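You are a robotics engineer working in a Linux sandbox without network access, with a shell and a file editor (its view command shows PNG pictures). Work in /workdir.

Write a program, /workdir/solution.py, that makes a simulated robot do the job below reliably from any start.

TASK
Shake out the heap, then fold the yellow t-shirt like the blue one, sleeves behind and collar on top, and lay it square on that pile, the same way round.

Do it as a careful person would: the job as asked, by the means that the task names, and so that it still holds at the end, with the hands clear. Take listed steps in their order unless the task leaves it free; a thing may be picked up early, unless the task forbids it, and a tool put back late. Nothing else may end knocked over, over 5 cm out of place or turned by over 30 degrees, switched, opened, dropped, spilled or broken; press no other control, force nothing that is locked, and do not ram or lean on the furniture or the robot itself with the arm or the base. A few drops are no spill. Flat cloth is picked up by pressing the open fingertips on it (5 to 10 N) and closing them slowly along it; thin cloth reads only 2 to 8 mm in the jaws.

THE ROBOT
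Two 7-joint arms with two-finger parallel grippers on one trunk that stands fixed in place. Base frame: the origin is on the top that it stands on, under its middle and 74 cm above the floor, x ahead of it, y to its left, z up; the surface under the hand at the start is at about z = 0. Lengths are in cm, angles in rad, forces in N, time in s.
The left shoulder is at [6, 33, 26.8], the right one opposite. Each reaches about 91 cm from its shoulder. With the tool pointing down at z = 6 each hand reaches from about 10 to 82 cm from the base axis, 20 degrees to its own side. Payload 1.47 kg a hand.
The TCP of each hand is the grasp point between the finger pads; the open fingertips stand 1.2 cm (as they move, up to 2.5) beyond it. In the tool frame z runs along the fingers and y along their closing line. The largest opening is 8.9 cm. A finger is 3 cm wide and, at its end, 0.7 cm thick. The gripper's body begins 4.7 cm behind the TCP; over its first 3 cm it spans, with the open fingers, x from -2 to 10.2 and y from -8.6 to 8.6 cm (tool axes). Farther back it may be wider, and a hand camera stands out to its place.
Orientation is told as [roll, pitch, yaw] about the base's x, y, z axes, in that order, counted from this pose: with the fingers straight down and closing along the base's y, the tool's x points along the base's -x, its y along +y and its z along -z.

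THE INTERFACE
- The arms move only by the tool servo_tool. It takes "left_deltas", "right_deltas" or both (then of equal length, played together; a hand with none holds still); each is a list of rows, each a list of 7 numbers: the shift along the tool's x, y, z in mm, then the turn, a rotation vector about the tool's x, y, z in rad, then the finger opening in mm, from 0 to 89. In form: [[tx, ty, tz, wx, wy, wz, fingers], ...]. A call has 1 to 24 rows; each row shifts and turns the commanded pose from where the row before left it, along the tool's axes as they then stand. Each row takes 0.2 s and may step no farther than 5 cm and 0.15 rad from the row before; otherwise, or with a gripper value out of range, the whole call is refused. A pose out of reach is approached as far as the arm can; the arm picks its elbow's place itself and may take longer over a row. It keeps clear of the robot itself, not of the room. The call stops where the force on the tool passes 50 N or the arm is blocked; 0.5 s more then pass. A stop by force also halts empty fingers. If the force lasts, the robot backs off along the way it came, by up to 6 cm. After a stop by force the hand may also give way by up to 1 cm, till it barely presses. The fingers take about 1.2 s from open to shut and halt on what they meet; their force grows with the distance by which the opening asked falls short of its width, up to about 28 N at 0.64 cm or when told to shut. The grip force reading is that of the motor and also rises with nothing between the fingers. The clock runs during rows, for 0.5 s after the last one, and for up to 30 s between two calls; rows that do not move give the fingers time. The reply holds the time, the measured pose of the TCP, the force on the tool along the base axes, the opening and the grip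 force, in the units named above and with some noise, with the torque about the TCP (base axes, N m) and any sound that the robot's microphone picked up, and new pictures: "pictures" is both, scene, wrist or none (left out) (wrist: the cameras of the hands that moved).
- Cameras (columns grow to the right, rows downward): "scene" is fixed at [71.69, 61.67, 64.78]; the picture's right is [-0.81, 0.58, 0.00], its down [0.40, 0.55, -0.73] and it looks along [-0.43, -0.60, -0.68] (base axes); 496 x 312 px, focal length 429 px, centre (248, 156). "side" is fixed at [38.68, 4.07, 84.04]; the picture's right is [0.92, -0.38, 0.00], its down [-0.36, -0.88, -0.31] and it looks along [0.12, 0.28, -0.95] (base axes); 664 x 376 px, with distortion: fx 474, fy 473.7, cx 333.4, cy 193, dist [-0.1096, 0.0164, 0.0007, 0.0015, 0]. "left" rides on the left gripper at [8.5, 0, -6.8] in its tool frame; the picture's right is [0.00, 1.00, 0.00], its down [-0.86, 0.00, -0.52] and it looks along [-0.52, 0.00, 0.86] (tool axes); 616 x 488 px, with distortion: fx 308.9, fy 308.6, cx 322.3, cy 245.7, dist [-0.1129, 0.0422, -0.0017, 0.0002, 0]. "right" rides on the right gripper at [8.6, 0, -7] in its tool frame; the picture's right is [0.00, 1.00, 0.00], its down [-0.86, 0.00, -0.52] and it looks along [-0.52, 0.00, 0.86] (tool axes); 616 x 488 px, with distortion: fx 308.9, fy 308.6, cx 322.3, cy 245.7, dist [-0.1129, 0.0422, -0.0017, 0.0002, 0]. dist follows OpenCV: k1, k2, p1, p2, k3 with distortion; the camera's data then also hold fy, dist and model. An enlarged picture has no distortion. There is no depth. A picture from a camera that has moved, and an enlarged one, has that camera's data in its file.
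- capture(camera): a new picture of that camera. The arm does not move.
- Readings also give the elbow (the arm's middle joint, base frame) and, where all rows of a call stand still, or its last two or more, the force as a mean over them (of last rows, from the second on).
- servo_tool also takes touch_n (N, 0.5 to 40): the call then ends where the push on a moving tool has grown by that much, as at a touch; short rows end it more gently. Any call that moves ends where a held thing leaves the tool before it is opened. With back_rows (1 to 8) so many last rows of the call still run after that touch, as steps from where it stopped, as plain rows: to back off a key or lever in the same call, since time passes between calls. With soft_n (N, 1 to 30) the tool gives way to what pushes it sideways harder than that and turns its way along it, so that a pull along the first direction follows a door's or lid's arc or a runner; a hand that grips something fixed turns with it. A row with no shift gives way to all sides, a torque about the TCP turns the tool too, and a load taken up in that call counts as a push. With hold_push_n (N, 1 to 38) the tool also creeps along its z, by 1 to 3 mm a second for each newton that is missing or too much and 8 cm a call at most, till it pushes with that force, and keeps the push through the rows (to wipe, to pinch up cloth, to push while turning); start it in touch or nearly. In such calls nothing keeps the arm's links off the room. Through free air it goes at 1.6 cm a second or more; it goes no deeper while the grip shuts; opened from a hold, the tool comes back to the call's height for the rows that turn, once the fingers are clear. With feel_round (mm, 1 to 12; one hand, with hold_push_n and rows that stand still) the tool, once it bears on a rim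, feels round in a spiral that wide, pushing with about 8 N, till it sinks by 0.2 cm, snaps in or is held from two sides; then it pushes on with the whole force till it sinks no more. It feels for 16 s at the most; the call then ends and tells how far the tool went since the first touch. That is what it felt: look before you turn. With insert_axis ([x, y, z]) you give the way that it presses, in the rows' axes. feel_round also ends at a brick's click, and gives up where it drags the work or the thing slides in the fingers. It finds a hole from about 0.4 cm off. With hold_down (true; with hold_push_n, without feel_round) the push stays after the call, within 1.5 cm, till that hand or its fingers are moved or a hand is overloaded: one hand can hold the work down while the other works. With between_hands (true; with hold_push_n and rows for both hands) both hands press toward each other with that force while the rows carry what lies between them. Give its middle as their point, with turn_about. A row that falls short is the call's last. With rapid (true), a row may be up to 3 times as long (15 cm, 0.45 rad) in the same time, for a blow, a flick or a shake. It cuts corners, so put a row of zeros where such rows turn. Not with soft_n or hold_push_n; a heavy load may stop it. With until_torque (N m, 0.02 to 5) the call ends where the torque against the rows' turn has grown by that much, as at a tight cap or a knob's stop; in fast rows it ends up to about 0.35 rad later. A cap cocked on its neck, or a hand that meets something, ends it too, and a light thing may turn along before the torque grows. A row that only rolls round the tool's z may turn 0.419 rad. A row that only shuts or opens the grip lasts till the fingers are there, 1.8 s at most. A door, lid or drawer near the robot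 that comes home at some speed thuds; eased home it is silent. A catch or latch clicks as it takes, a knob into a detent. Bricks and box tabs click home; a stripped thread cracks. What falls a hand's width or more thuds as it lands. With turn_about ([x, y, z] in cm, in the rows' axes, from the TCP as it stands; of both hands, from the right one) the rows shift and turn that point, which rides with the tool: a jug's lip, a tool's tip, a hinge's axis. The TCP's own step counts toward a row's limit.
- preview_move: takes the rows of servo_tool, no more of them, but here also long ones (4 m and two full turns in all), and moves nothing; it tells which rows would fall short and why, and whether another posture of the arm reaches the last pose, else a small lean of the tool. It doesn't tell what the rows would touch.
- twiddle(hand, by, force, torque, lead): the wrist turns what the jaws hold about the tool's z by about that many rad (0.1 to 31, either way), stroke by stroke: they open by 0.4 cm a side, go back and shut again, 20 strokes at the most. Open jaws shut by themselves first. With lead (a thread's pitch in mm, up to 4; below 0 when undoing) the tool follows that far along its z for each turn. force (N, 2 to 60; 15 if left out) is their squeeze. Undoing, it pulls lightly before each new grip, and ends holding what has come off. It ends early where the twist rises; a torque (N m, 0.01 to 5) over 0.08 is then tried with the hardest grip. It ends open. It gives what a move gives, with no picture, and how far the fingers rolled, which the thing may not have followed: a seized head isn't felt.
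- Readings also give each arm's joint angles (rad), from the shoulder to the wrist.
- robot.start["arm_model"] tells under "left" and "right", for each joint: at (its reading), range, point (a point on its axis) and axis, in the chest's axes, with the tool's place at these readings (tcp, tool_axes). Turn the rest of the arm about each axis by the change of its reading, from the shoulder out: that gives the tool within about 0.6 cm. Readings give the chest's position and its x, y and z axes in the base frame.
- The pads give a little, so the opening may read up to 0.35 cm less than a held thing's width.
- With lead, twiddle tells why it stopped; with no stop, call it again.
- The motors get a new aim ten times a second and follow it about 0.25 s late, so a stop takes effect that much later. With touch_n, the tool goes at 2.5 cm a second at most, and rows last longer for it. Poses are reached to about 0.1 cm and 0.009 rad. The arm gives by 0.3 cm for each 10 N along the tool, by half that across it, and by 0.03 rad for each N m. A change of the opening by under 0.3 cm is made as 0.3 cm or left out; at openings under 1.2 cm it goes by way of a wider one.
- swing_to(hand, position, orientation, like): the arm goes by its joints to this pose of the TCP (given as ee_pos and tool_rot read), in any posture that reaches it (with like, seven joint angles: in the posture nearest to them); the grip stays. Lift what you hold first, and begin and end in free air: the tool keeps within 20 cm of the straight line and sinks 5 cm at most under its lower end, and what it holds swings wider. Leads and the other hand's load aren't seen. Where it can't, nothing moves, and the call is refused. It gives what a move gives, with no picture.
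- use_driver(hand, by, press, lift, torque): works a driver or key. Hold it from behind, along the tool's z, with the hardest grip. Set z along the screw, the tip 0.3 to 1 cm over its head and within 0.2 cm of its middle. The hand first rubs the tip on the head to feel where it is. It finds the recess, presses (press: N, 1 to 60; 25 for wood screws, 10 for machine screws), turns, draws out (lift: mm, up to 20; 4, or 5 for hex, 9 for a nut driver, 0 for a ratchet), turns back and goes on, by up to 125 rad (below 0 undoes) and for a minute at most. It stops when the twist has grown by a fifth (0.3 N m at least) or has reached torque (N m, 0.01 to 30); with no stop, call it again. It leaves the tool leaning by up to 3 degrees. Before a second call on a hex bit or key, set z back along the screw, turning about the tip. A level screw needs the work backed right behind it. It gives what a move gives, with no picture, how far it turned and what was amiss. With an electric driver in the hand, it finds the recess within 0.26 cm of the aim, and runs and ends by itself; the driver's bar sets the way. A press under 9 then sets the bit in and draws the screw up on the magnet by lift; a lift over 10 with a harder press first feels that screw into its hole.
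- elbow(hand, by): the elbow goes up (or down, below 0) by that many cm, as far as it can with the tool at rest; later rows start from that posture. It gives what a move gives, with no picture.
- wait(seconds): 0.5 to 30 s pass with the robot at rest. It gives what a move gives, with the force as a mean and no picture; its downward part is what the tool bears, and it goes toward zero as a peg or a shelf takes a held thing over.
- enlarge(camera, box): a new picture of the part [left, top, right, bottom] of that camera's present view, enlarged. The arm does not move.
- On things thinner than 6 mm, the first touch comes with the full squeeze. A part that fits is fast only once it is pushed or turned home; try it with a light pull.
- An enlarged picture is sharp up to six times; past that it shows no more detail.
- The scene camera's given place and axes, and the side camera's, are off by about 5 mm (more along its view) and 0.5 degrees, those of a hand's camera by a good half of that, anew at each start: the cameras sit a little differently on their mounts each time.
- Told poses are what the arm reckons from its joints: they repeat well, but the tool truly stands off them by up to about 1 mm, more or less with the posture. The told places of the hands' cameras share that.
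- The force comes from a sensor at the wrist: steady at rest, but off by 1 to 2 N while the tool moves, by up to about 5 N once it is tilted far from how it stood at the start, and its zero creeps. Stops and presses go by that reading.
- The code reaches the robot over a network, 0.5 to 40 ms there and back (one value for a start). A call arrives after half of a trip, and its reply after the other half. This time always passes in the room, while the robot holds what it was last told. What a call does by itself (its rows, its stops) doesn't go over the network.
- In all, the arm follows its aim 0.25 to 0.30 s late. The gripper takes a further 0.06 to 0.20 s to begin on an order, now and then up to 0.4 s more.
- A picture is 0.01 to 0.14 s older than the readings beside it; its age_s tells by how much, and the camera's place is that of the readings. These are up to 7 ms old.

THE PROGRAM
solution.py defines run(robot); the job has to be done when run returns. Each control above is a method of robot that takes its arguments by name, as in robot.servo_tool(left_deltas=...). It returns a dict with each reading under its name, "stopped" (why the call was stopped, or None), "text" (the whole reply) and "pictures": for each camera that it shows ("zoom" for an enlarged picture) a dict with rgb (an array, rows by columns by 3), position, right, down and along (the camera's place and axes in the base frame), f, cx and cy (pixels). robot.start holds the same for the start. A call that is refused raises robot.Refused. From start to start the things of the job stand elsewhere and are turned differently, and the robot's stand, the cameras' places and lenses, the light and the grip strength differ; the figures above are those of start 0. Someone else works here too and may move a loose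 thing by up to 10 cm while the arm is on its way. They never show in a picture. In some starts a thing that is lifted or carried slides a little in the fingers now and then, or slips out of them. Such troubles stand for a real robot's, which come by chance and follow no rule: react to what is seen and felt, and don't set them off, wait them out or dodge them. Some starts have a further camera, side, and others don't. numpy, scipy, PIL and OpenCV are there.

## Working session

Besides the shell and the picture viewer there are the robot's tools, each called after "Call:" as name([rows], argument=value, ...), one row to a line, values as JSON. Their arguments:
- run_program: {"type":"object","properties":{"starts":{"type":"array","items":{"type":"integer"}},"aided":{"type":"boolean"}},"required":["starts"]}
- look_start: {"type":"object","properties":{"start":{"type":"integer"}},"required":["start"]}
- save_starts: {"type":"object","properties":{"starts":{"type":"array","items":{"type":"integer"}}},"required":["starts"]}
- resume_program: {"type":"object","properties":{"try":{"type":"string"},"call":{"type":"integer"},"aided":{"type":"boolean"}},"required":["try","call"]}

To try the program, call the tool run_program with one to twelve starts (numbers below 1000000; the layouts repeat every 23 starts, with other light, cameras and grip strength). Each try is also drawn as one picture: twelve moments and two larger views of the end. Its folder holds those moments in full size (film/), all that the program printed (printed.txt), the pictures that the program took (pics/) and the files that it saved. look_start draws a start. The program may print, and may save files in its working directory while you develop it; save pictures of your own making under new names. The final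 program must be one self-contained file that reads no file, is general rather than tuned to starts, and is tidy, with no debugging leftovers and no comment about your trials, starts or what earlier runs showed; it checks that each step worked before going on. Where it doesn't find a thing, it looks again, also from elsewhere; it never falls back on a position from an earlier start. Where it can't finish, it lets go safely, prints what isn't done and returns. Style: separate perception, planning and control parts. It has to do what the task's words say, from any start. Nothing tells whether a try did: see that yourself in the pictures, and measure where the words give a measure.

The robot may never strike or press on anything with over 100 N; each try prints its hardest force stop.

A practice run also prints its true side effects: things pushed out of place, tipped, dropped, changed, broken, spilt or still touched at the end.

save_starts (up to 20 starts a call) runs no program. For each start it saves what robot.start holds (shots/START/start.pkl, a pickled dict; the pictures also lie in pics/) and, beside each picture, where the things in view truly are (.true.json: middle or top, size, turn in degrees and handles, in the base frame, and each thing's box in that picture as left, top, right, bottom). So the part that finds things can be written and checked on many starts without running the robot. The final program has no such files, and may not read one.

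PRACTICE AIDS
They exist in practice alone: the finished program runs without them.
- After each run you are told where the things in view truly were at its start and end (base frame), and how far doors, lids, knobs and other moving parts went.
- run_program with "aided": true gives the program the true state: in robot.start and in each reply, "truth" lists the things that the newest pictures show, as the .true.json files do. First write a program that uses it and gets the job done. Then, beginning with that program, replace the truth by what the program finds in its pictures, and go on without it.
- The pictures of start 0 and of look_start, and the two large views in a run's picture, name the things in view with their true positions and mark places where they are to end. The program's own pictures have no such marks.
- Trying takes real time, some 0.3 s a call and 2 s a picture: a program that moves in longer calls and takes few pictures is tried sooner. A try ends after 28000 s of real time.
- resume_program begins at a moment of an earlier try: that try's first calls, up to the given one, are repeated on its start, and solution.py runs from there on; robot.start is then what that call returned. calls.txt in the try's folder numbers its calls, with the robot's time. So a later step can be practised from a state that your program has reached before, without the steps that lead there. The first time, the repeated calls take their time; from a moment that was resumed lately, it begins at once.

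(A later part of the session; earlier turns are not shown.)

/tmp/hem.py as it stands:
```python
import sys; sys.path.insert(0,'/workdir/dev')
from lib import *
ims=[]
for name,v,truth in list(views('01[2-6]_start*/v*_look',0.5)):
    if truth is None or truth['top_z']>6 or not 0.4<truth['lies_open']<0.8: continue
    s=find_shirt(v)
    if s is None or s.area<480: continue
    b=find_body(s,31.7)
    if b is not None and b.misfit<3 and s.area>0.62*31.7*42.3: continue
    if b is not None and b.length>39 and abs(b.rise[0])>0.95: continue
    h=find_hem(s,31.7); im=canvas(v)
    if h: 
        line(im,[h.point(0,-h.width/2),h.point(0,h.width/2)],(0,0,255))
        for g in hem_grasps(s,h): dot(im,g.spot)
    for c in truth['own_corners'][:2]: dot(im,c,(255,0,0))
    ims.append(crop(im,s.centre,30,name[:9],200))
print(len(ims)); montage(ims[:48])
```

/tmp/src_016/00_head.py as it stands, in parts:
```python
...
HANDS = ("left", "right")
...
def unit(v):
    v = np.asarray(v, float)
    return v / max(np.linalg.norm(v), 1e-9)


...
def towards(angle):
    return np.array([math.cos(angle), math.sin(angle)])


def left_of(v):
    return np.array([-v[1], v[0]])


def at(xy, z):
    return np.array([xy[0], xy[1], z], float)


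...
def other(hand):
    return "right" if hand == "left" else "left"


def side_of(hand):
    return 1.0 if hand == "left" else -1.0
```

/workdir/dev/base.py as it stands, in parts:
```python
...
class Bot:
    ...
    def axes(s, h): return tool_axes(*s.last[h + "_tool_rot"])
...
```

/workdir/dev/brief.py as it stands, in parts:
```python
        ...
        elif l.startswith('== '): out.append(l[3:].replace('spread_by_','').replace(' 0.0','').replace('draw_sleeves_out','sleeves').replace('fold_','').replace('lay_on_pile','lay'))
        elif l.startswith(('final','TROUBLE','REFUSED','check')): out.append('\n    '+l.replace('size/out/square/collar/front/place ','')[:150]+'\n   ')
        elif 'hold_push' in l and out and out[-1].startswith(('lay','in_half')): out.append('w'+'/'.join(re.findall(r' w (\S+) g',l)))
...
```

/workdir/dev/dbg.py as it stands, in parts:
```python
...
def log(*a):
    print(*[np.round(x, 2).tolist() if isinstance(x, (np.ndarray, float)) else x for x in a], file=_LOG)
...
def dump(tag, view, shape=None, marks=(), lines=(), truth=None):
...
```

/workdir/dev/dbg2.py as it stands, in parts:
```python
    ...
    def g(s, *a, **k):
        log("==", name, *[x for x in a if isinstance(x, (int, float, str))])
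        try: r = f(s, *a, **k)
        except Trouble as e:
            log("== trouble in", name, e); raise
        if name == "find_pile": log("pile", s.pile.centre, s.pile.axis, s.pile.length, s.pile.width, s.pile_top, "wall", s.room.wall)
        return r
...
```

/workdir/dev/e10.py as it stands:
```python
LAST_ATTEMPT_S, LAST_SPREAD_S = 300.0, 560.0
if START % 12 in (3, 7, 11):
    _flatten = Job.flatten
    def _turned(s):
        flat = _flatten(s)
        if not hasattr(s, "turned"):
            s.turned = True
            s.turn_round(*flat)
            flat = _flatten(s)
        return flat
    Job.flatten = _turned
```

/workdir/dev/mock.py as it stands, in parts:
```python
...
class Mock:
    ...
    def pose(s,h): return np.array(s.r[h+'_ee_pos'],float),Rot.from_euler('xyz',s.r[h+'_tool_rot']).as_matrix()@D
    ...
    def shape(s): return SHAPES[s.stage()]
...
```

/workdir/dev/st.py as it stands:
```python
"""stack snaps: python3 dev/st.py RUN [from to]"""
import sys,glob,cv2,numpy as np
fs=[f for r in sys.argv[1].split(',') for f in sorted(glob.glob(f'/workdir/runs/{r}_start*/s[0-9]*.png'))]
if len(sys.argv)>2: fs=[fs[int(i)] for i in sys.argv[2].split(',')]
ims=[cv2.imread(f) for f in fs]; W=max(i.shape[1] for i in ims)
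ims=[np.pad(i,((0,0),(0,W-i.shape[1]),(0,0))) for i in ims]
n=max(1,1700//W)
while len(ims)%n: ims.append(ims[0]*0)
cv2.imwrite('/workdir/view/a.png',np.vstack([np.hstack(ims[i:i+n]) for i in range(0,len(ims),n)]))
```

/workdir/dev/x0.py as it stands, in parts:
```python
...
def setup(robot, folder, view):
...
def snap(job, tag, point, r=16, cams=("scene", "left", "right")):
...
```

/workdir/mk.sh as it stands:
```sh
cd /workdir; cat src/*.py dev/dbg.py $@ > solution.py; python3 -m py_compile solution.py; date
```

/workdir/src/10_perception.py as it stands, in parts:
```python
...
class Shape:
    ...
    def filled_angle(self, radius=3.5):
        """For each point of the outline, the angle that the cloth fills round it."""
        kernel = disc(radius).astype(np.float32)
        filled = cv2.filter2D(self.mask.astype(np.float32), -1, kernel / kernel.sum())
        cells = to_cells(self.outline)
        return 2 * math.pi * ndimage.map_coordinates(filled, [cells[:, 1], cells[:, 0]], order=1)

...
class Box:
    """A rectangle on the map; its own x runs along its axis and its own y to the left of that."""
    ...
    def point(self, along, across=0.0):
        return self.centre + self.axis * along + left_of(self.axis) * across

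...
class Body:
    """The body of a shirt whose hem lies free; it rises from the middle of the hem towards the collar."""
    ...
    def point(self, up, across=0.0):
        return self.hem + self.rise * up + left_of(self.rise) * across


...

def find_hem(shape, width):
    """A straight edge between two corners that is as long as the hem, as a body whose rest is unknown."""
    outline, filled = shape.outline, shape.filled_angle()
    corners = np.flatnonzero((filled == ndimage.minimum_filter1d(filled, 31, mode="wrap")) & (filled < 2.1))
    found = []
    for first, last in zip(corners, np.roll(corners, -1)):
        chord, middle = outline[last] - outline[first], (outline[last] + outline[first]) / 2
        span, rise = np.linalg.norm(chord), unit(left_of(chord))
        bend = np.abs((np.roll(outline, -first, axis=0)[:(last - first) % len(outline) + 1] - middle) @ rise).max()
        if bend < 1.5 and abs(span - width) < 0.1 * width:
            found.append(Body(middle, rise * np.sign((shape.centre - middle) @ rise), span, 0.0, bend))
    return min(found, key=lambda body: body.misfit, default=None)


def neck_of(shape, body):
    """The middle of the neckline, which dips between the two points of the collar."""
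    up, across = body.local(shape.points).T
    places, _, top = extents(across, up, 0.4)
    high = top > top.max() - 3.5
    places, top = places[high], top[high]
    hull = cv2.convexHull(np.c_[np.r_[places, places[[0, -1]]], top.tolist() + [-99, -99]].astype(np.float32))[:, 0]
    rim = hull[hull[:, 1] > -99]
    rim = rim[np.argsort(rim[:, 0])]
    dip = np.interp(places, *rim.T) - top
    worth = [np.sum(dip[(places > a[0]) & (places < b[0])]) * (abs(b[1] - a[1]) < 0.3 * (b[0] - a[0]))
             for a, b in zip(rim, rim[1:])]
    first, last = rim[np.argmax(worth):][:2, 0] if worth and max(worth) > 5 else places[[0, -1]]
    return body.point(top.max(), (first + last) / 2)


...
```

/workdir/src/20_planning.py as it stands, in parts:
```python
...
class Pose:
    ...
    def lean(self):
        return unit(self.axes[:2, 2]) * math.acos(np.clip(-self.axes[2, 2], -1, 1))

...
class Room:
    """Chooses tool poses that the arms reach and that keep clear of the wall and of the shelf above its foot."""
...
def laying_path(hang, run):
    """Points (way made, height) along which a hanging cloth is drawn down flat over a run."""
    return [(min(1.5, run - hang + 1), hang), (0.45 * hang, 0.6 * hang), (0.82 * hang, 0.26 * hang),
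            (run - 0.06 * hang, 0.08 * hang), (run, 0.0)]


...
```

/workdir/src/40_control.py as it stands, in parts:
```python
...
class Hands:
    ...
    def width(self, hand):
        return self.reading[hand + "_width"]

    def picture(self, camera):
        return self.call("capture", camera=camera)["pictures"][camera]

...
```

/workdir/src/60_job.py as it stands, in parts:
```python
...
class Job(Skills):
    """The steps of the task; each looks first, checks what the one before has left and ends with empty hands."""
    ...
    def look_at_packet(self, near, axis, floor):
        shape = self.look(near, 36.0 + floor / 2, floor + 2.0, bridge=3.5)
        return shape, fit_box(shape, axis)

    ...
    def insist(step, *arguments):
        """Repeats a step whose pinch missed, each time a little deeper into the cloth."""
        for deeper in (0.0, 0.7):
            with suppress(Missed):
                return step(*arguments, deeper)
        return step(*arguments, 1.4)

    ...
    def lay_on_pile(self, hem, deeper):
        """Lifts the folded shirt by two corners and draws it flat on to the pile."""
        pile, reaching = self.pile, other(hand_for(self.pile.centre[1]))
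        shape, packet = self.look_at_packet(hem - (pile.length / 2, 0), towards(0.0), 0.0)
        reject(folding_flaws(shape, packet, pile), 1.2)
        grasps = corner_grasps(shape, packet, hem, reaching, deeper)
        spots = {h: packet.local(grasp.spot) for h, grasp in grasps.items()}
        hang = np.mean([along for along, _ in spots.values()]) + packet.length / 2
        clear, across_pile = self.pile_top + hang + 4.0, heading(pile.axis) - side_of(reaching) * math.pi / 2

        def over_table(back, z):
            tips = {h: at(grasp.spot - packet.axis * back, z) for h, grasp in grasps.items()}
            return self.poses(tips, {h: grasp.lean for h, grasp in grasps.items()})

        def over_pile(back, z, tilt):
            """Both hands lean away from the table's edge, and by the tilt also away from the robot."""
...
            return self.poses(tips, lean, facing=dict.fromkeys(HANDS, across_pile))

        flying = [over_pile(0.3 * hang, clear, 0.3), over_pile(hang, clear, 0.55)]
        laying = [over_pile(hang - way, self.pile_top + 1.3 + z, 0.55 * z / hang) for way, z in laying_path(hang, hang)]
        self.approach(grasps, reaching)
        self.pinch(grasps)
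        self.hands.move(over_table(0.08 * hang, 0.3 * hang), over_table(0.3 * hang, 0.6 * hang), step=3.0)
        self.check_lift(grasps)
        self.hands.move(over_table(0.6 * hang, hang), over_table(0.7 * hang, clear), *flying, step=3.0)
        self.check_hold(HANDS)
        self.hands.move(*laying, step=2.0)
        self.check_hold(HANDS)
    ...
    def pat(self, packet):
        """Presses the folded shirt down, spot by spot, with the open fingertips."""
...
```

```bash
cd /workdir && python3 - <<'EOF'
f='src/10_perception.py'; s=open(f).read(); a=s.index('def find_hem('); b=s.index('def neck_of(')
s=s[:a]+'''def find_hem(shape, width):
    """A straight edge between two corners that is as long as the hem, as a body whose rest is unknown."""
    corners = cv2.approxPolyDP(shape.outline.astype(np.float32), 1.2, True)[:, 0].astype(float)
    nearest = np.argmin(np.linalg.norm(corners[:, None] - shape.outline, axis=2), axis=1)
    pointed = shape.filled_angle()[nearest] < 2.45
    found = []
    for first, last, both in zip(corners, np.roll(corners, -1, axis=0), pointed & np.roll(pointed, -1)):
        middle, span, rise = (first + last) / 2, np.linalg.norm(last - first), unit(left_of(last - first))
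        if both and 0.87 * width < span < 1.08 * width:
            found.append(Body(middle, rise * np.sign((shape.centre - middle) @ rise), span, 0.0, abs(span - width)))
    return min(found, key=lambda body: body.misfit, default=None)


'''+s[b:]
open(f,'w').write(s)
EOF
sed -i 's/    if b is not None and b.length>39 and abs(b.rise\[0\])>0.95: continue/    if np.ptp(s.outline[:,0])>38 and np.ptp(s.outline[:,1])<23 and s.area<760 and find_hem(s,31.7) is None: continue/' /tmp/hem.py; python3 /tmp/hem.py
```

```text
28
```

View /workdir/view/a.png

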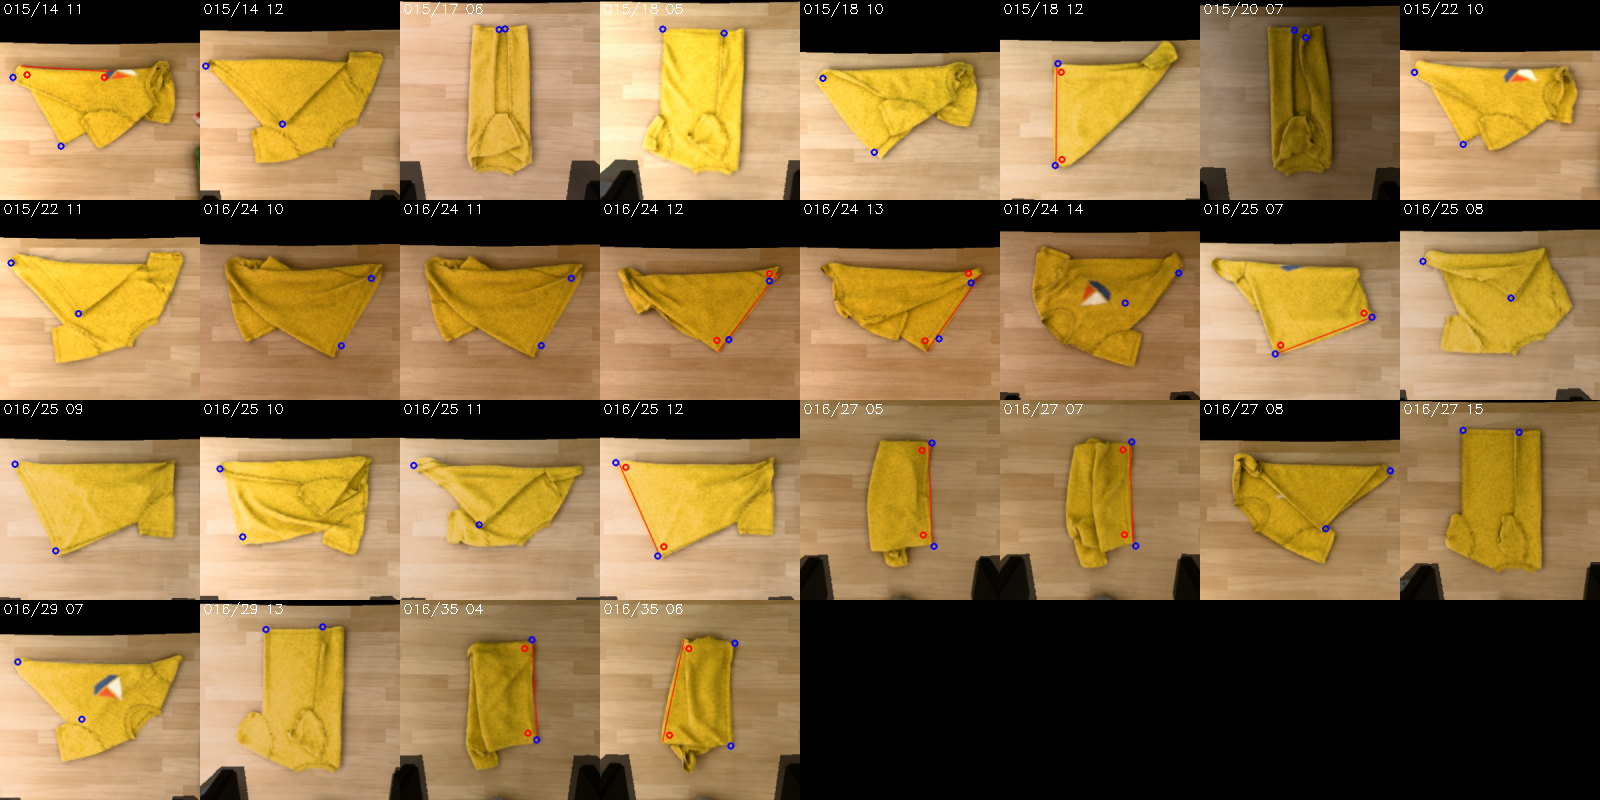

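```bash
cd /workdir && sed -i 's/shape.outline.astype(np.float32), 1.2, True/shape.outline.astype(np.float32), 2.0, True/; s/0.87 \* width < span < 1.08/0.85 * width < span < 1.08/' src/10_perception.py && python3 /tmp/hem.py && cat >> dev/dbg2.py <<'EOF'
_cl = Job.check_lift
def _lifted(s, grasps):
    pics = {c: dict(s.hands.picture(c)) for c in ("left", "right", "scene")}
    t = s.hands.truth or {}
    log("lift", [s.hands.width(h) for h in HANDS], t.get("own_corners"))
    _pickle.dump((pics, {h: (p.p, p.axes, p.grip) for h in HANDS for p in [s.hands.pose(h)]}, {h: (g.edge, g.inward, g.depth) for h, g in grasps.items()}, t), open("lift%03d.pkl" % s.hands.n, "wb"))
    return _cl(s, grasps)
Job.check_lift = _lifted
EOF
sed -i "s/'final','TROUBLE'/'final','lift','TROUBLE'/" dev/brief.py
sh mk.sh dev/dbg2.py; for e in "HEAP=62,33 PILE=0,-9 SEQ=heap,heap,T,flat,flat,side1,strip,packet,done" "PILE=-2,0 HEAP=55,27" "PILE=5,-11 SEQ=heap,tri,tail,T,up,turned,flat,flat,side1,strip,packet,done"; do echo "$e"; env $e python3 dev/mock.py 8 2>&1 | cut -c1-150 | tail -14; grep "^== [sdtf]" /tmp/mock_start8/log.txt | cut -c4-24 | tr '\n' ';'; echo; done
```

```text
28
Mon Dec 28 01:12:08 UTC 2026
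HEAP=62,33 PILE=0,-9 SEQ=heap,heap,T,flat,flat,side1,strip,packet,done
call 89 arms right [55.7 -1.4 10.9] -0.0
call 90 arms right [55.7 -1.4 11. ] 0.0
call 108 arms right [57.3 -6.4 10.5] -0.1
call 109 arms right [57.3 -6.4  6. ] -0.1
call 110 arms right [57.3 -6.4  2.5] -0.1
call 111 arms right [52.6 -6.4  7. ] 0.1
call 115 arms right [46.3 -6.4 15.5] 0.1
call 116 arms right [ 24.9 -54.2  26.1] -0.7
call 117 arms right [ 20.5 -54.2  24.7] -0.8
call 118 arms right [ 33.7 -54.2   8.4] -0.7
call 119 arms right [ 34.7 -54.2   9.9] -0.7
call 120 arms right [ 34.7 -51.9  16.3] 0.9
The yellow shirt lies folded on the pile.
done calls 132 t 262
find_pile;spread_by_tips;spread 34.08 53.25;spread_by_apex;spread_by_tail;trouble in spread_by_;trouble in spread_by_;spread_by_tail;trail left;spread 34.08 53.25;trouble in spread a p;trouble in spread_by_;set_down;spread_by_hem;spread 40.6 29.8;draw_sleeves_out 0.0;fold_side 1 0.0;fold_side -1 0.0;fold_in_half 0.0;stack;find_pile;
PILE=-2,0 HEAP=55,27
call 50 arms right [26.6 10.7 10.9] -0.2
call 58 arms right [55.7  2.4 10.9] 0.8
call 77 arms right [57.3 -2.9 10.5] -0.1
call 78 arms right [57.3 -2.9  6. ] -0.1
call 79 arms right [57.3 -2.9  2.5] -0.1
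call 80 arms right [52.6 -2.9  7.1] 0.1
call 84 arms right [46.2 -2.9 15.7] 0.1
call 85 arms right [ 17.8 -45.1  26.3] -0.8
call 86 arms right [ 18.8 -45.1  23.6] -0.8
call 87 arms right [ 31.7 -45.1   8.4] -0.7
call 88 arms right [ 32.7 -45.1  10. ] -0.7
The yellow shirt lies folded on the pile.
done calls 101 t 193
find_pile;spread_by_tips;spread 33.76 52.75;spread_by_hem;spread 40.2 30.0;draw_sleeves_out 0.0;fold_side 1 0.0;fold_side -1 0.0;fold_in_half 0.0;stack;find_pile;
PILE=5,-11 SEQ=heap,tri,tail,T,up,turned,flat,flat,side1,strip,packet,done
call 109 arms right [55.7 -1.4 10.9] -0.0
call 110 arms right [55.7 -1.4 11. ] 0.0
call 128 arms right [57.3 -6.4 10.5] -0.1
call 129 arms right [57.3 -6.4  6. ] -0.1
call 130 arms right [57.3 -6.4  2.5] -0.1
call 131 arms right [52.6 -6.4  7.1] 0.1
call 135 arms right [46.2 -6.4 15.7] 0.1
call 136 arms right [ 29.8 -56.2  26.3] 0.3
call 137 arms right [ 25.8 -56.2  23.6] -0.2
call 138 arms right [ 38.7 -56.2   8.4] -0.7
call 139 arms right [ 39.7 -56.2  10. ] -0.7
call 140 arms right [ 39.4 -53.9  16.3] 0.8
The yellow shirt lies folded on the pile.
done calls 153 t 324
find_pile;spread_by_tips;spread 33.76 52.75;spread_by_hem;spread 40.2 28.28;spread_by_apex;spread_by_tail;trail right;spread 33.76 52.75;spread_by_hem;spread 40.2 29.8;turn_round;spread_by_hem;spread 40.2 28.8;draw_sleeves_out 0.0;fold_side 1 0.0;fold_side -1 0.0;fold_in_half 0.0;stack;find_pile;
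```

View /workdir/view/a.png

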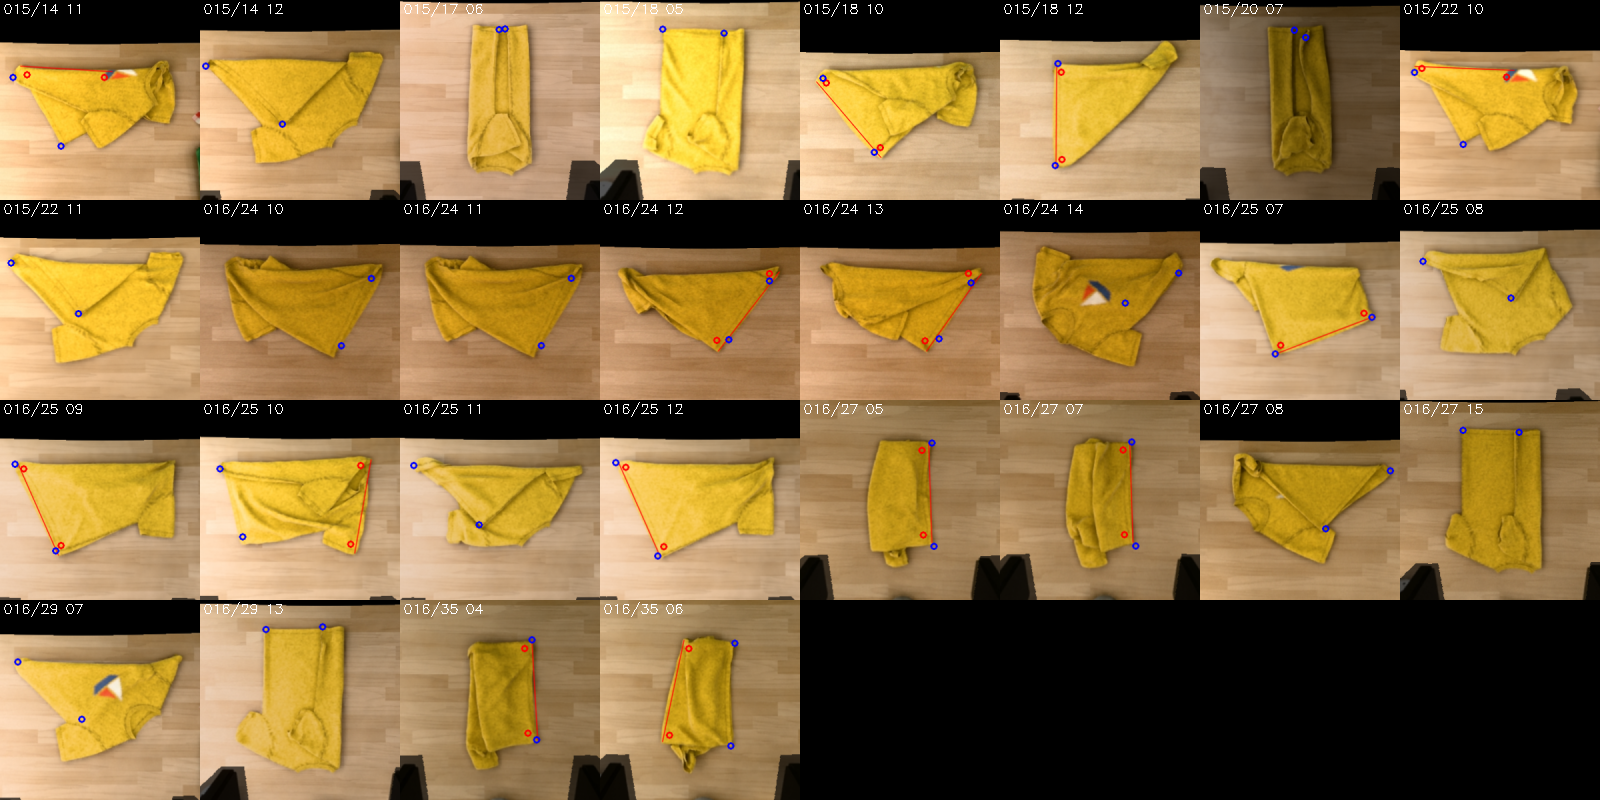

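```bash
cd /workdir && cat > /tmp/clr.py <<'EOF'
import sys; sys.path.insert(0,'/workdir/dev')
from lib import *
room=Room({'left':np.array([6,33,26.8]),'right':np.array([6,-33,26.8])},71.3)
cam=np.array([(10.2,y,z) for y in(-2.1,0,2.1) for z in(-4.7,-7,-9.5)])
def gap(l,r):
    c=(l.p+cam@l.axes.T-r.p)@r.axes
    return (-c[:,0]-3.6).min()
for px,py,a in [(25,-34,0),(26,-39.6,-.03),(25,-40,.26),(25,-40,-.26),(33,-36,.26),(33,-36,-.26),(25,-50,.26),(25,-50,-.26),(33,-50,.26),(33,-50,-.26),(28,-45,0)]:
    pile=Box(np.array([px,py]),towards(a),20.6,17); hang=16.2; top=4.3; clear=top+hang+4; ac=a-math.pi/2
    def over(back,z,tilt):
        return {h:room.pose(h,at(pile.point(6+1-back,side_of(h)*6.4),z),ac,towards(ac)*(0.65 if h=='left' else 0.3)-pile.axis*tilt) for h in HANDS}
    legs=[over(.3*hang,clear,.3),over(hang,clear,.55)]+[over(hang-w,top+1.3+z,.55*z/hang) for w,z in laying_path(hang,hang)]
    print(px,py,a,'gap',[round(gap(l['left'],l['right']),1) for l in legs],'strain',round(max(p.strain for l in legs for p in l.values()),1),'lean',legs[1]['left'].lean.round(2),legs[1]['right'].lean.round(2),legs[-1]['left'].lean.round(2),legs[-1]['right'].lean.round(2))
EOF
python3 /tmp/clr.py | sed 's/np.float64//g'
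```

```text
25 -34 0 gap [(1.2), (1.1), (1.1), (1.2), (1.3), (1.3), (1.4)] strain 0.0 lean [-0.55 -0.65] [-0.55 -0.3 ] [ 0.   -0.65] [ 0.  -0.3]
26 -39.6 -0.03 gap [(1.2), (1.0), (1.0), (1.2), (1.3), (1.3), (1.3)] strain 0.0 lean [-0.55 -0.65] [-0.55 -0.3 ] [ 0.   -0.65] [ 0.  -0.3]
25 -40 0.26 gap [(1.4), (0.7), (0.7), (1.4), (0.9), (1.3), (1.5)] strain 0.0 lean [-0.35 -0.75] [-0.45 -0.45] [ 0.15 -0.65] [ 0.05 -0.3 ]
25 -40 -0.26 gap [(1.4), (1.2), (1.2), (1.3), (1.5), (0.9), (1.3)] strain 0.0 lean [-0.7 -0.5] [-0.6  -0.15] [-0.15 -0.65] [-0.1 -0.3]
33 -36 0.26 gap [(1.4), (0.7), (0.7), (1.4), (0.9), (1.3), (1.3)] strain 0.0 lean [-0.35 -0.75] [-0.45 -0.45] [ 0.15 -0.65] [ 0.1 -0.3]
33 -36 -0.26 gap [(1.4), (1.2), (1.2), (1.3), (1.5), (0.9), (1.3)] strain 0.0 lean [-0.7 -0.5] [-0.6  -0.15] [-0.15 -0.65] [-0.1 -0.3]
25 -50 0.26 gap [(1.4), (0.7), (0.7), (1.4), (0.9), (1.3), (1.3)] strain 0.0 lean [-0.35 -0.75] [-0.45 -0.45] [ 0.15 -0.65] [ 0.1 -0.3]
25 -50 -0.26 gap [(2.7), (1.6), (1.6), (1.2), (1.4), (1.4), (1.3)] strain 0.0 lean [-0.7  -0.55] [-0.6  -0.15] [-0.15 -0.65] [-0.1 -0.3]
33 -50 0.26 gap [(1.4), (0.7), (0.7), (1.4), (0.9), (1.3), (1.3)] strain 0.0 lean [-0.35 -0.75] [-0.45 -0.45] [ 0.15 -0.65] [ 0.1 -0.3]
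33 -50 -0.26 gap [(3.5), (2.4), (2.4), (2.6), (3.4), (2.0), (1.9)] strain 0.0 lean [-0.6  -0.65] [-0.6  -0.15] [ 0.   -0.75] [-0.1 -0.3]
28 -45 0 gap [(1.2), (1.1), (1.1), (1.2), (1.3), (1.3), (1.4)] strain 0.0 lean [-0.55 -0.65] [-0.55 -0.3 ] [ 0.   -0.65] [ 0.  -0.3]
```

```bash
cd /workdir && cat > dev/x3.py <<'EOF'

def run(robot):
    s, shape, packet = setup(robot, "016_start33", 7)
    s.insist(s.lay_on_pile, np.array([58.0, -0.3]))
    shape, packet = s.look_at_packet(s.pile.centre, s.pile.axis, s.pile_top)
    snap(s, "laid", at(s.pile.centre, 5), 14, ("scene", "right"))
    s.pat(packet)
    shape, packet = s.look_at_packet(s.pile.centre, s.pile.axis, s.pile_top)
    snap(s, "patted", at(s.pile.centre, 5), 14, ("scene", "right"))
EOF
sh mk.sh dev/dbg2.py dev/x0.py dev/x3.py
```

```text
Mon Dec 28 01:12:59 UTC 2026
```

Call:
resume_program(try="016_start33", call=80, aided=true)

```text
start 33: the program ran to its end; ended at 251 s after 37 calls; force stops 0; side effects: none; picture: runs/023_start33/film.png
truly, at the start (base frame, cm): yellow t-shirt middle [59.6, 22.4, 3.2], its own corners (two of the hem, then the upper outer ends) [[51.7, 22.2, 0.1], [59.0, 22.8, 0.1], [64.3, 12.4, 0.1], [54.4, 30.3, 0.1]], the middle of its top edge [67.9, 19.9, 0.5], 20% lying open
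truly, at the end (base frame, cm): yellow t-shirt middle [28.0, -48.4, 5.3], its own corners (two of the hem, then the upper outer ends) [[37.9, -47.6, 4.7], [36.6, -50.6, 5.1], [29.9, -44.0, 5.5], [28.3, -48.6, 4.8]], the middle of its top edge [38.4, -49.9, 4.4], 24% lying open; folded blue t-shirt middle [27.4, -48.8, 3.1], turned -89.0 degrees; folded green t-shirt middle [27.9, -48.7, 1.0], turned -89.0 degrees; checked napkin middle [54.8, -50.4, 2.2], its own corners [[63.6, -44.7, 0.1], [57.5, -55.5, 0.1], [56.9, -58.0, 0.1], [44.1, -38.5, 0.1]], 26% lying open
```

```bash
cd /workdir; python3 dev/st.py 023; grep -v "pic \|elbow\|!" runs/023_start*/log.txt | cut -c1-220
```

```text
== lay_on_pile 0.0
#1 servo 19  t=192.2 w=7 l p 44.4,-0.2,27.2 F -0.1,0.0,-0.1 w 8.87 g 0 q 0.0,-0.1,0.8,2.0,-0.2,1.0,0.9 | r p 30.8,-38.0,28.1 F 0.3,0.3,0.4 w 8.87 g 0 q 0.3,-0.9,-0.3,2.5,-0.3,1.4,0.1 
== look 1 top 3.8 area 315.4 print 40.4 w 19.8 l 15.8 m 4.76 rise [-0.01, -1.0] hem [48.84, 7.55]
check table [48.8, -0.3] -0.0 20.0 15.8 size/out/square/collar/front/place [0.44, 0.55, 0.28, 0.62, 0.5] top 3.8
#4 servo 12  t=196.4 w=13 l p 51.0,14.8,15.1 F 0.1,0.0,0.1 w 8.87 g 0 q -0.2,0.2,0.6,2.1,-0.1,0.9,-1.1 
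#5 swing 0 {'hand': 'right'} t=200.0 w=17 r p 51.0,-15.9,15.1 F -0.1,0.1,0.4 w 8.87 g 0 q 0.4,0.1,-0.0,2.1,0.0,0.9,1.9 
== pinch left [58.2, 5.9] [-1.0, 0.0] facing -1.57
== pinch right [58.5, -6.9] [-1.0, 0.0] facing -1.57
#6 servo 3  t=201.3 w=19 l p 57.2,6.5,11.0 F 0.0,0.4,-0.2 w 5.95 g 0 q -0.2,0.6,0.6,1.8,0.0,0.9,-1.2 | r p 57.3,-7.0,10.6 F -0.1,0.6,0.0 w 6.29 g 0 q 0.4,0.5,0.0,1.7,0.1,1.0,2.0 
#8 servo 5  t=203.9 w=28 l p 57.2,6.5,3.0 F -0.1,0.3,0.3 w 5.95 g 1 q -0.0,0.7,0.4,1.8,0.1,0.7,-1.3 | r p 57.4,-6.9,2.7 F -0.5,0.2,2.6 w 6.32 g 1 q 0.4,0.7,0.0,1.7,0.1,0.9,1.9 
#9 servo 7 {'hold_push_n': 7.0} t=206.7 w=53 l p 54.4,6.2,3.1 F -0.8,0.0,5.0 w 0.87 g 28 q -0.0,0.7,0.5,1.8,0.1,0.9,-1.2 | r p 54.6,-6.8,3.4 F -2.7,-0.1,10.5 w 0.84 g 28 q 0.4,0.7,0.1,1.6,0.1,1.0,1.9 
#10 servo 4  t=208.8 w=71 l p 49.5,6.7,11.7 F -0.4,-0.3,-0.6 w 0.81 g 27 q -0.1,0.2,0.6,2.2,0.2,0.6,-1.3 | r p 49.5,-7.2,11.1 F 0.3,1.2,0.1 w 0.81 g 26 q 0.5,0.3,0.0,2.1,0.1,0.8,2.1 
lift [0.81, 0.81] [[51.5, 0.6, 10.2], [50.3, -3.5, 10.0], [47.7, 4.2, 5.5], [47.5, -0.1, 2.7]]
#14 servo 24  t=214.3 w=121 l p 27.2,-41.1,26.2 F -0.1,0.0,-0.9 w 0.81 g 26 q 0.8,0.8,0.7,1.1,0.0,0.8,-0.4 | r p 27.6,-54.6,26.0 F 0.5,2.2,1.1 w 0.78 g 27 q 0.1,-0.5,-0.4,2.4,-0.6,1.5,1.4 
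#15 servo 3  t=216.4 w=135 l p 19.4,-41.4,26.2 F 0.0,-0.4,-0.8 w 0.81 g 26 q 0.8,0.8,0.8,1.2,0.2,0.8,-0.4 | r p 20.3,-54.9,26.1 F 0.2,1.8,0.5 w 0.78 g 26 q 0.0,-0.6,-0.4,2.5,-0.7,1.7,1.3 
#16 servo 14  t=219.9 w=167 l p 33.5,-40.9,8.3 F -0.7,0.3,0.3 w 0.78 g 25 q 0.9,1.0,0.4,1.3,-0.1,0.3,-0.4 | r p 34.1,-54.3,8.3 F -2.5,1.3,5.6 w 0.71 g 25 q 0.1,-0.2,-0.7,2.7,-0.8,0.6,1.6 
#17 servo 1  t=221.3 w=181 l p 33.5,-40.9,8.3 F -0.4,0.7,0.7 w 1.95 g 0 q 0.9,1.0,0.4,1.3,-0.1,0.3,-0.4 | r p 34.1,-54.3,8.3 F 0.2,0.4,0.9 w 1.92 g 0 q 0.1,-0.2,-0.7,2.7,-0.8,0.6,1.6 
#18 servo 4  t=222.7 w=192 l p 34.5,-40.9,15.8 F -0.6,1.1,-0.1 w 3.97 g 0 q 0.9,0.9,0.4,1.3,-0.1,0.4,-0.4 | r p 35.0,-54.3,15.7 F 0.1,0.4,0.6 w 4.03 g 0 q 0.1,-0.4,-0.6,2.7,-0.7,0.8,1.5 
#19 servo 24  t=228.1 w=201 l p 30.5,38.0,28.1 F 0.1,0.0,-0.2 w 8.87 g 0 q 0.1,-0.8,-0.2,2.5,-0.1,1.4,-0.0 | r p 24.4,-48.7,29.2 F 0.4,0.7,0.5 w 8.87 g 0 q 0.4,-1.5,-0.6,2.6,-0.7,1.6,0.1 
== look 2 top 8.2 area 310.48 print 40.12 w 19.42 l 16.04 m 5.14 rise [-0.03, -1.0] hem [29.31, -40.42]
check pile [1.43, 0.25] -0.08 19.79 16.0 size/out/square/collar/front/place [0.36, 0.17, 0.41, 0.44, 0.5, 0.97] top 8.2
== snap laid [[37.5, -47.6, 4.8], [36.4, -50.7, 5.3], [29.9, -44.1, 5.4], [28.3, -48.5, 4.8]] [37.7, -49.8, 4.6] None 8.2
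== pat
#25 servo 8  t=232.6 w=210 r p 21.4,-51.6,7.5 F -0.3,0.8,2.7 w 5.49 g 1 q -0.9,-0.5,0.0,3.0,-0.1,0.7,-0.8 
#26 servo 7  t=234.5 w=219 r p 21.9,-44.8,7.9 F 0.2,0.8,1.3 w 5.49 g 0 q -0.7,-0.6,0.1,3.0,0.1,0.9,-0.6 
#27 servo 7  t=236.5 w=227 r p 26.4,-51.8,7.5 F 0.5,0.0,4.2 w 5.49 g 0 q -0.8,-0.4,0.1,2.9,0.0,0.6,-0.7 
#28 servo 7  t=238.5 w=235 r p 26.8,-44.6,7.5 F 0.4,0.5,4.7 w 5.52 g 1 q -0.7,-0.5,0.2,3.0,0.1,0.7,-0.5 
#29 servo 7  t=240.4 w=243 r p 31.6,-52.1,7.5 F -0.6,0.7,4.5 w 5.52 g 1 q -0.8,-0.2,0.1,2.8,0.1,0.6,-0.7 
#30 servo 7  t=242.4 w=251 r p 31.8,-44.8,7.4 F -0.2,1.0,5.5 w 5.52 g 1 q -0.7,-0.4,0.3,2.9,0.2,0.6,-0.5 
#31 servo 7  t=244.4 w=262 r p 36.6,-52.4,7.2 F 0.2,0.6,4.1 w 5.52 g 1 q -0.8,-0.1,0.2,2.6,0.0,0.6,-0.5 
#32 servo 7  t=246.3 w=270 r p 36.8,-45.1,7.3 F 0.0,-0.1,1.9 w 5.49 g 0 q -0.7,-0.2,0.3,2.7,0.1,0.6,-0.4 
#33 servo 2  t=247.3 w=274 r p 37.0,-45.3,12.8 F 0.2,0.9,0.1 w 5.49 g 0 q -0.7,-0.3,0.3,2.7,0.1,0.8,-0.4 
#34 servo 16  t=251.1 w=277 l p 31.0,38.0,28.1 F 0.1,-0.2,-0.3 w 8.87 g 0 q 0.1,-0.8,-0.2,2.5,-0.1,1.4,-0.0 | r p 24.2,-48.6,29.1 F 0.1,0.5,0.2 w 8.87 g 0 q -0.6,-1.1,-0.2,2.7,-0.0,1.3,-0.7 
== look 3 top 7.2 area 319.52 print 38.84 w 19.67 l 16.19 m 4.9 rise [0.05, 1.0] hem [28.45, -56.46]
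check pile [1.39, 0.21] -0.08 20.12 15.99 size/out/square/collar/front/place [0.37, 0.37, 0.36, 0.31, 0.51, 0.88] top 7.2
== snap patted [[37.9, -47.6, 4.7], [36.6, -50.6, 5.1], [29.9, -44.0, 5.5], [28.3, -48.6, 4.8]] [38.4, -49.9, 4.4] None 7.2
```

View /workdir/view/a.png

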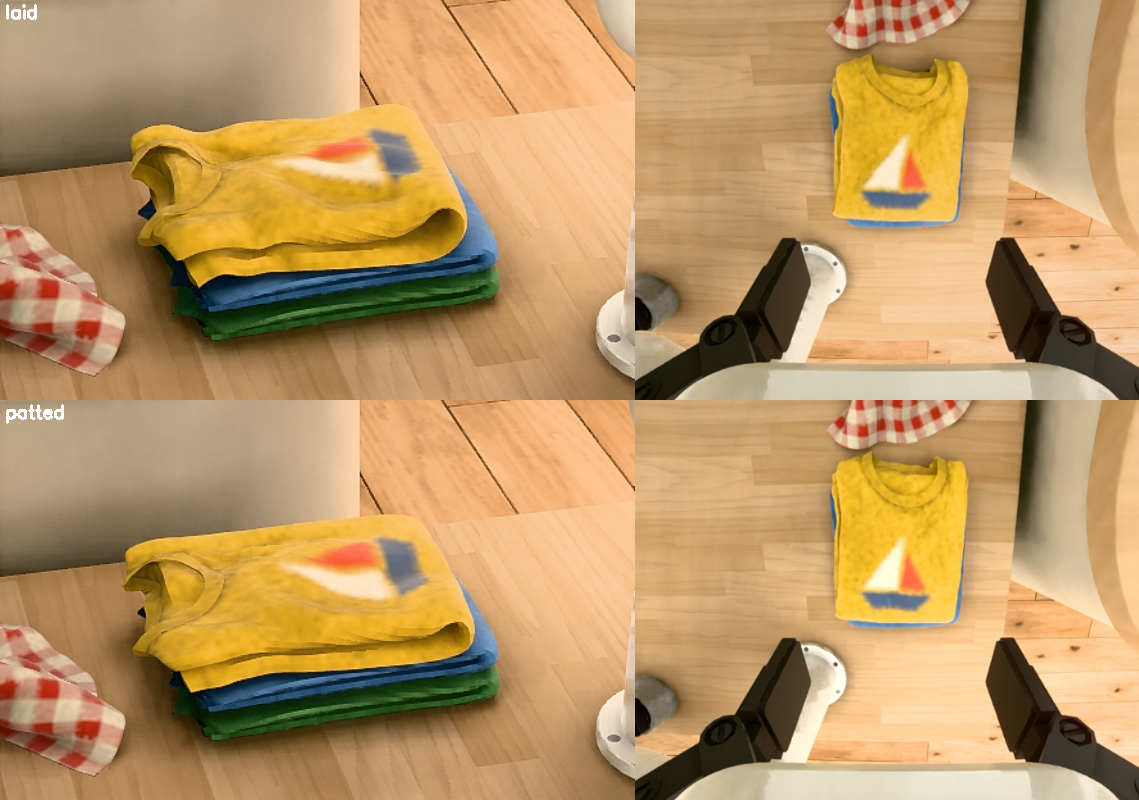

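```bash
cd /workdir && python3 - <<'EOF'
def sub(f,a,b):
    s=open(f).read(); assert s.count(a)==1,(f,a,s.count(a)); open(f,'w').write(s.replace(a,b))
J='src/60_job.py'
sub(J,'''            tips = {h: at(pile.point(along + 1.0 - back, across), z) for h, (along, across) in spots.items()}
            lean = {h: towards(across_pile) * (0.65 if h == reaching else 0.3) - pile.axis * tilt for h in HANDS}
''','''            aside = {reaching: 0.65, other(reaching): 0.3}
            tips = {h: at(pile.point(along + 0.3 - back, across), z - 1.5 * math.sin(aside[h]))
                    for h, (along, across) in spots.items()}
            lean = {h: towards(across_pile) * aside[h] - pile.axis * tilt for h in HANDS}
''')
sub(J,'self.pile_top + 1.3 + z','self.pile_top + 2.3 + z')
sub(J,'self.pile_top + hang + 4.0','self.pile_top + hang + 4.8')
EOF
sed -i 's/if START % 12 in (3, 7, 11):/if START in (36, 44, 47):/' dev/e10.py; sh mk.sh dev/dbg2.py dev/e10.py; python3 dev/mock.py 8 2>&1 | tail -2
```

```text
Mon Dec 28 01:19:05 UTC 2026
The yellow shirt lies folded on the pile.
done calls 101 t 197
```

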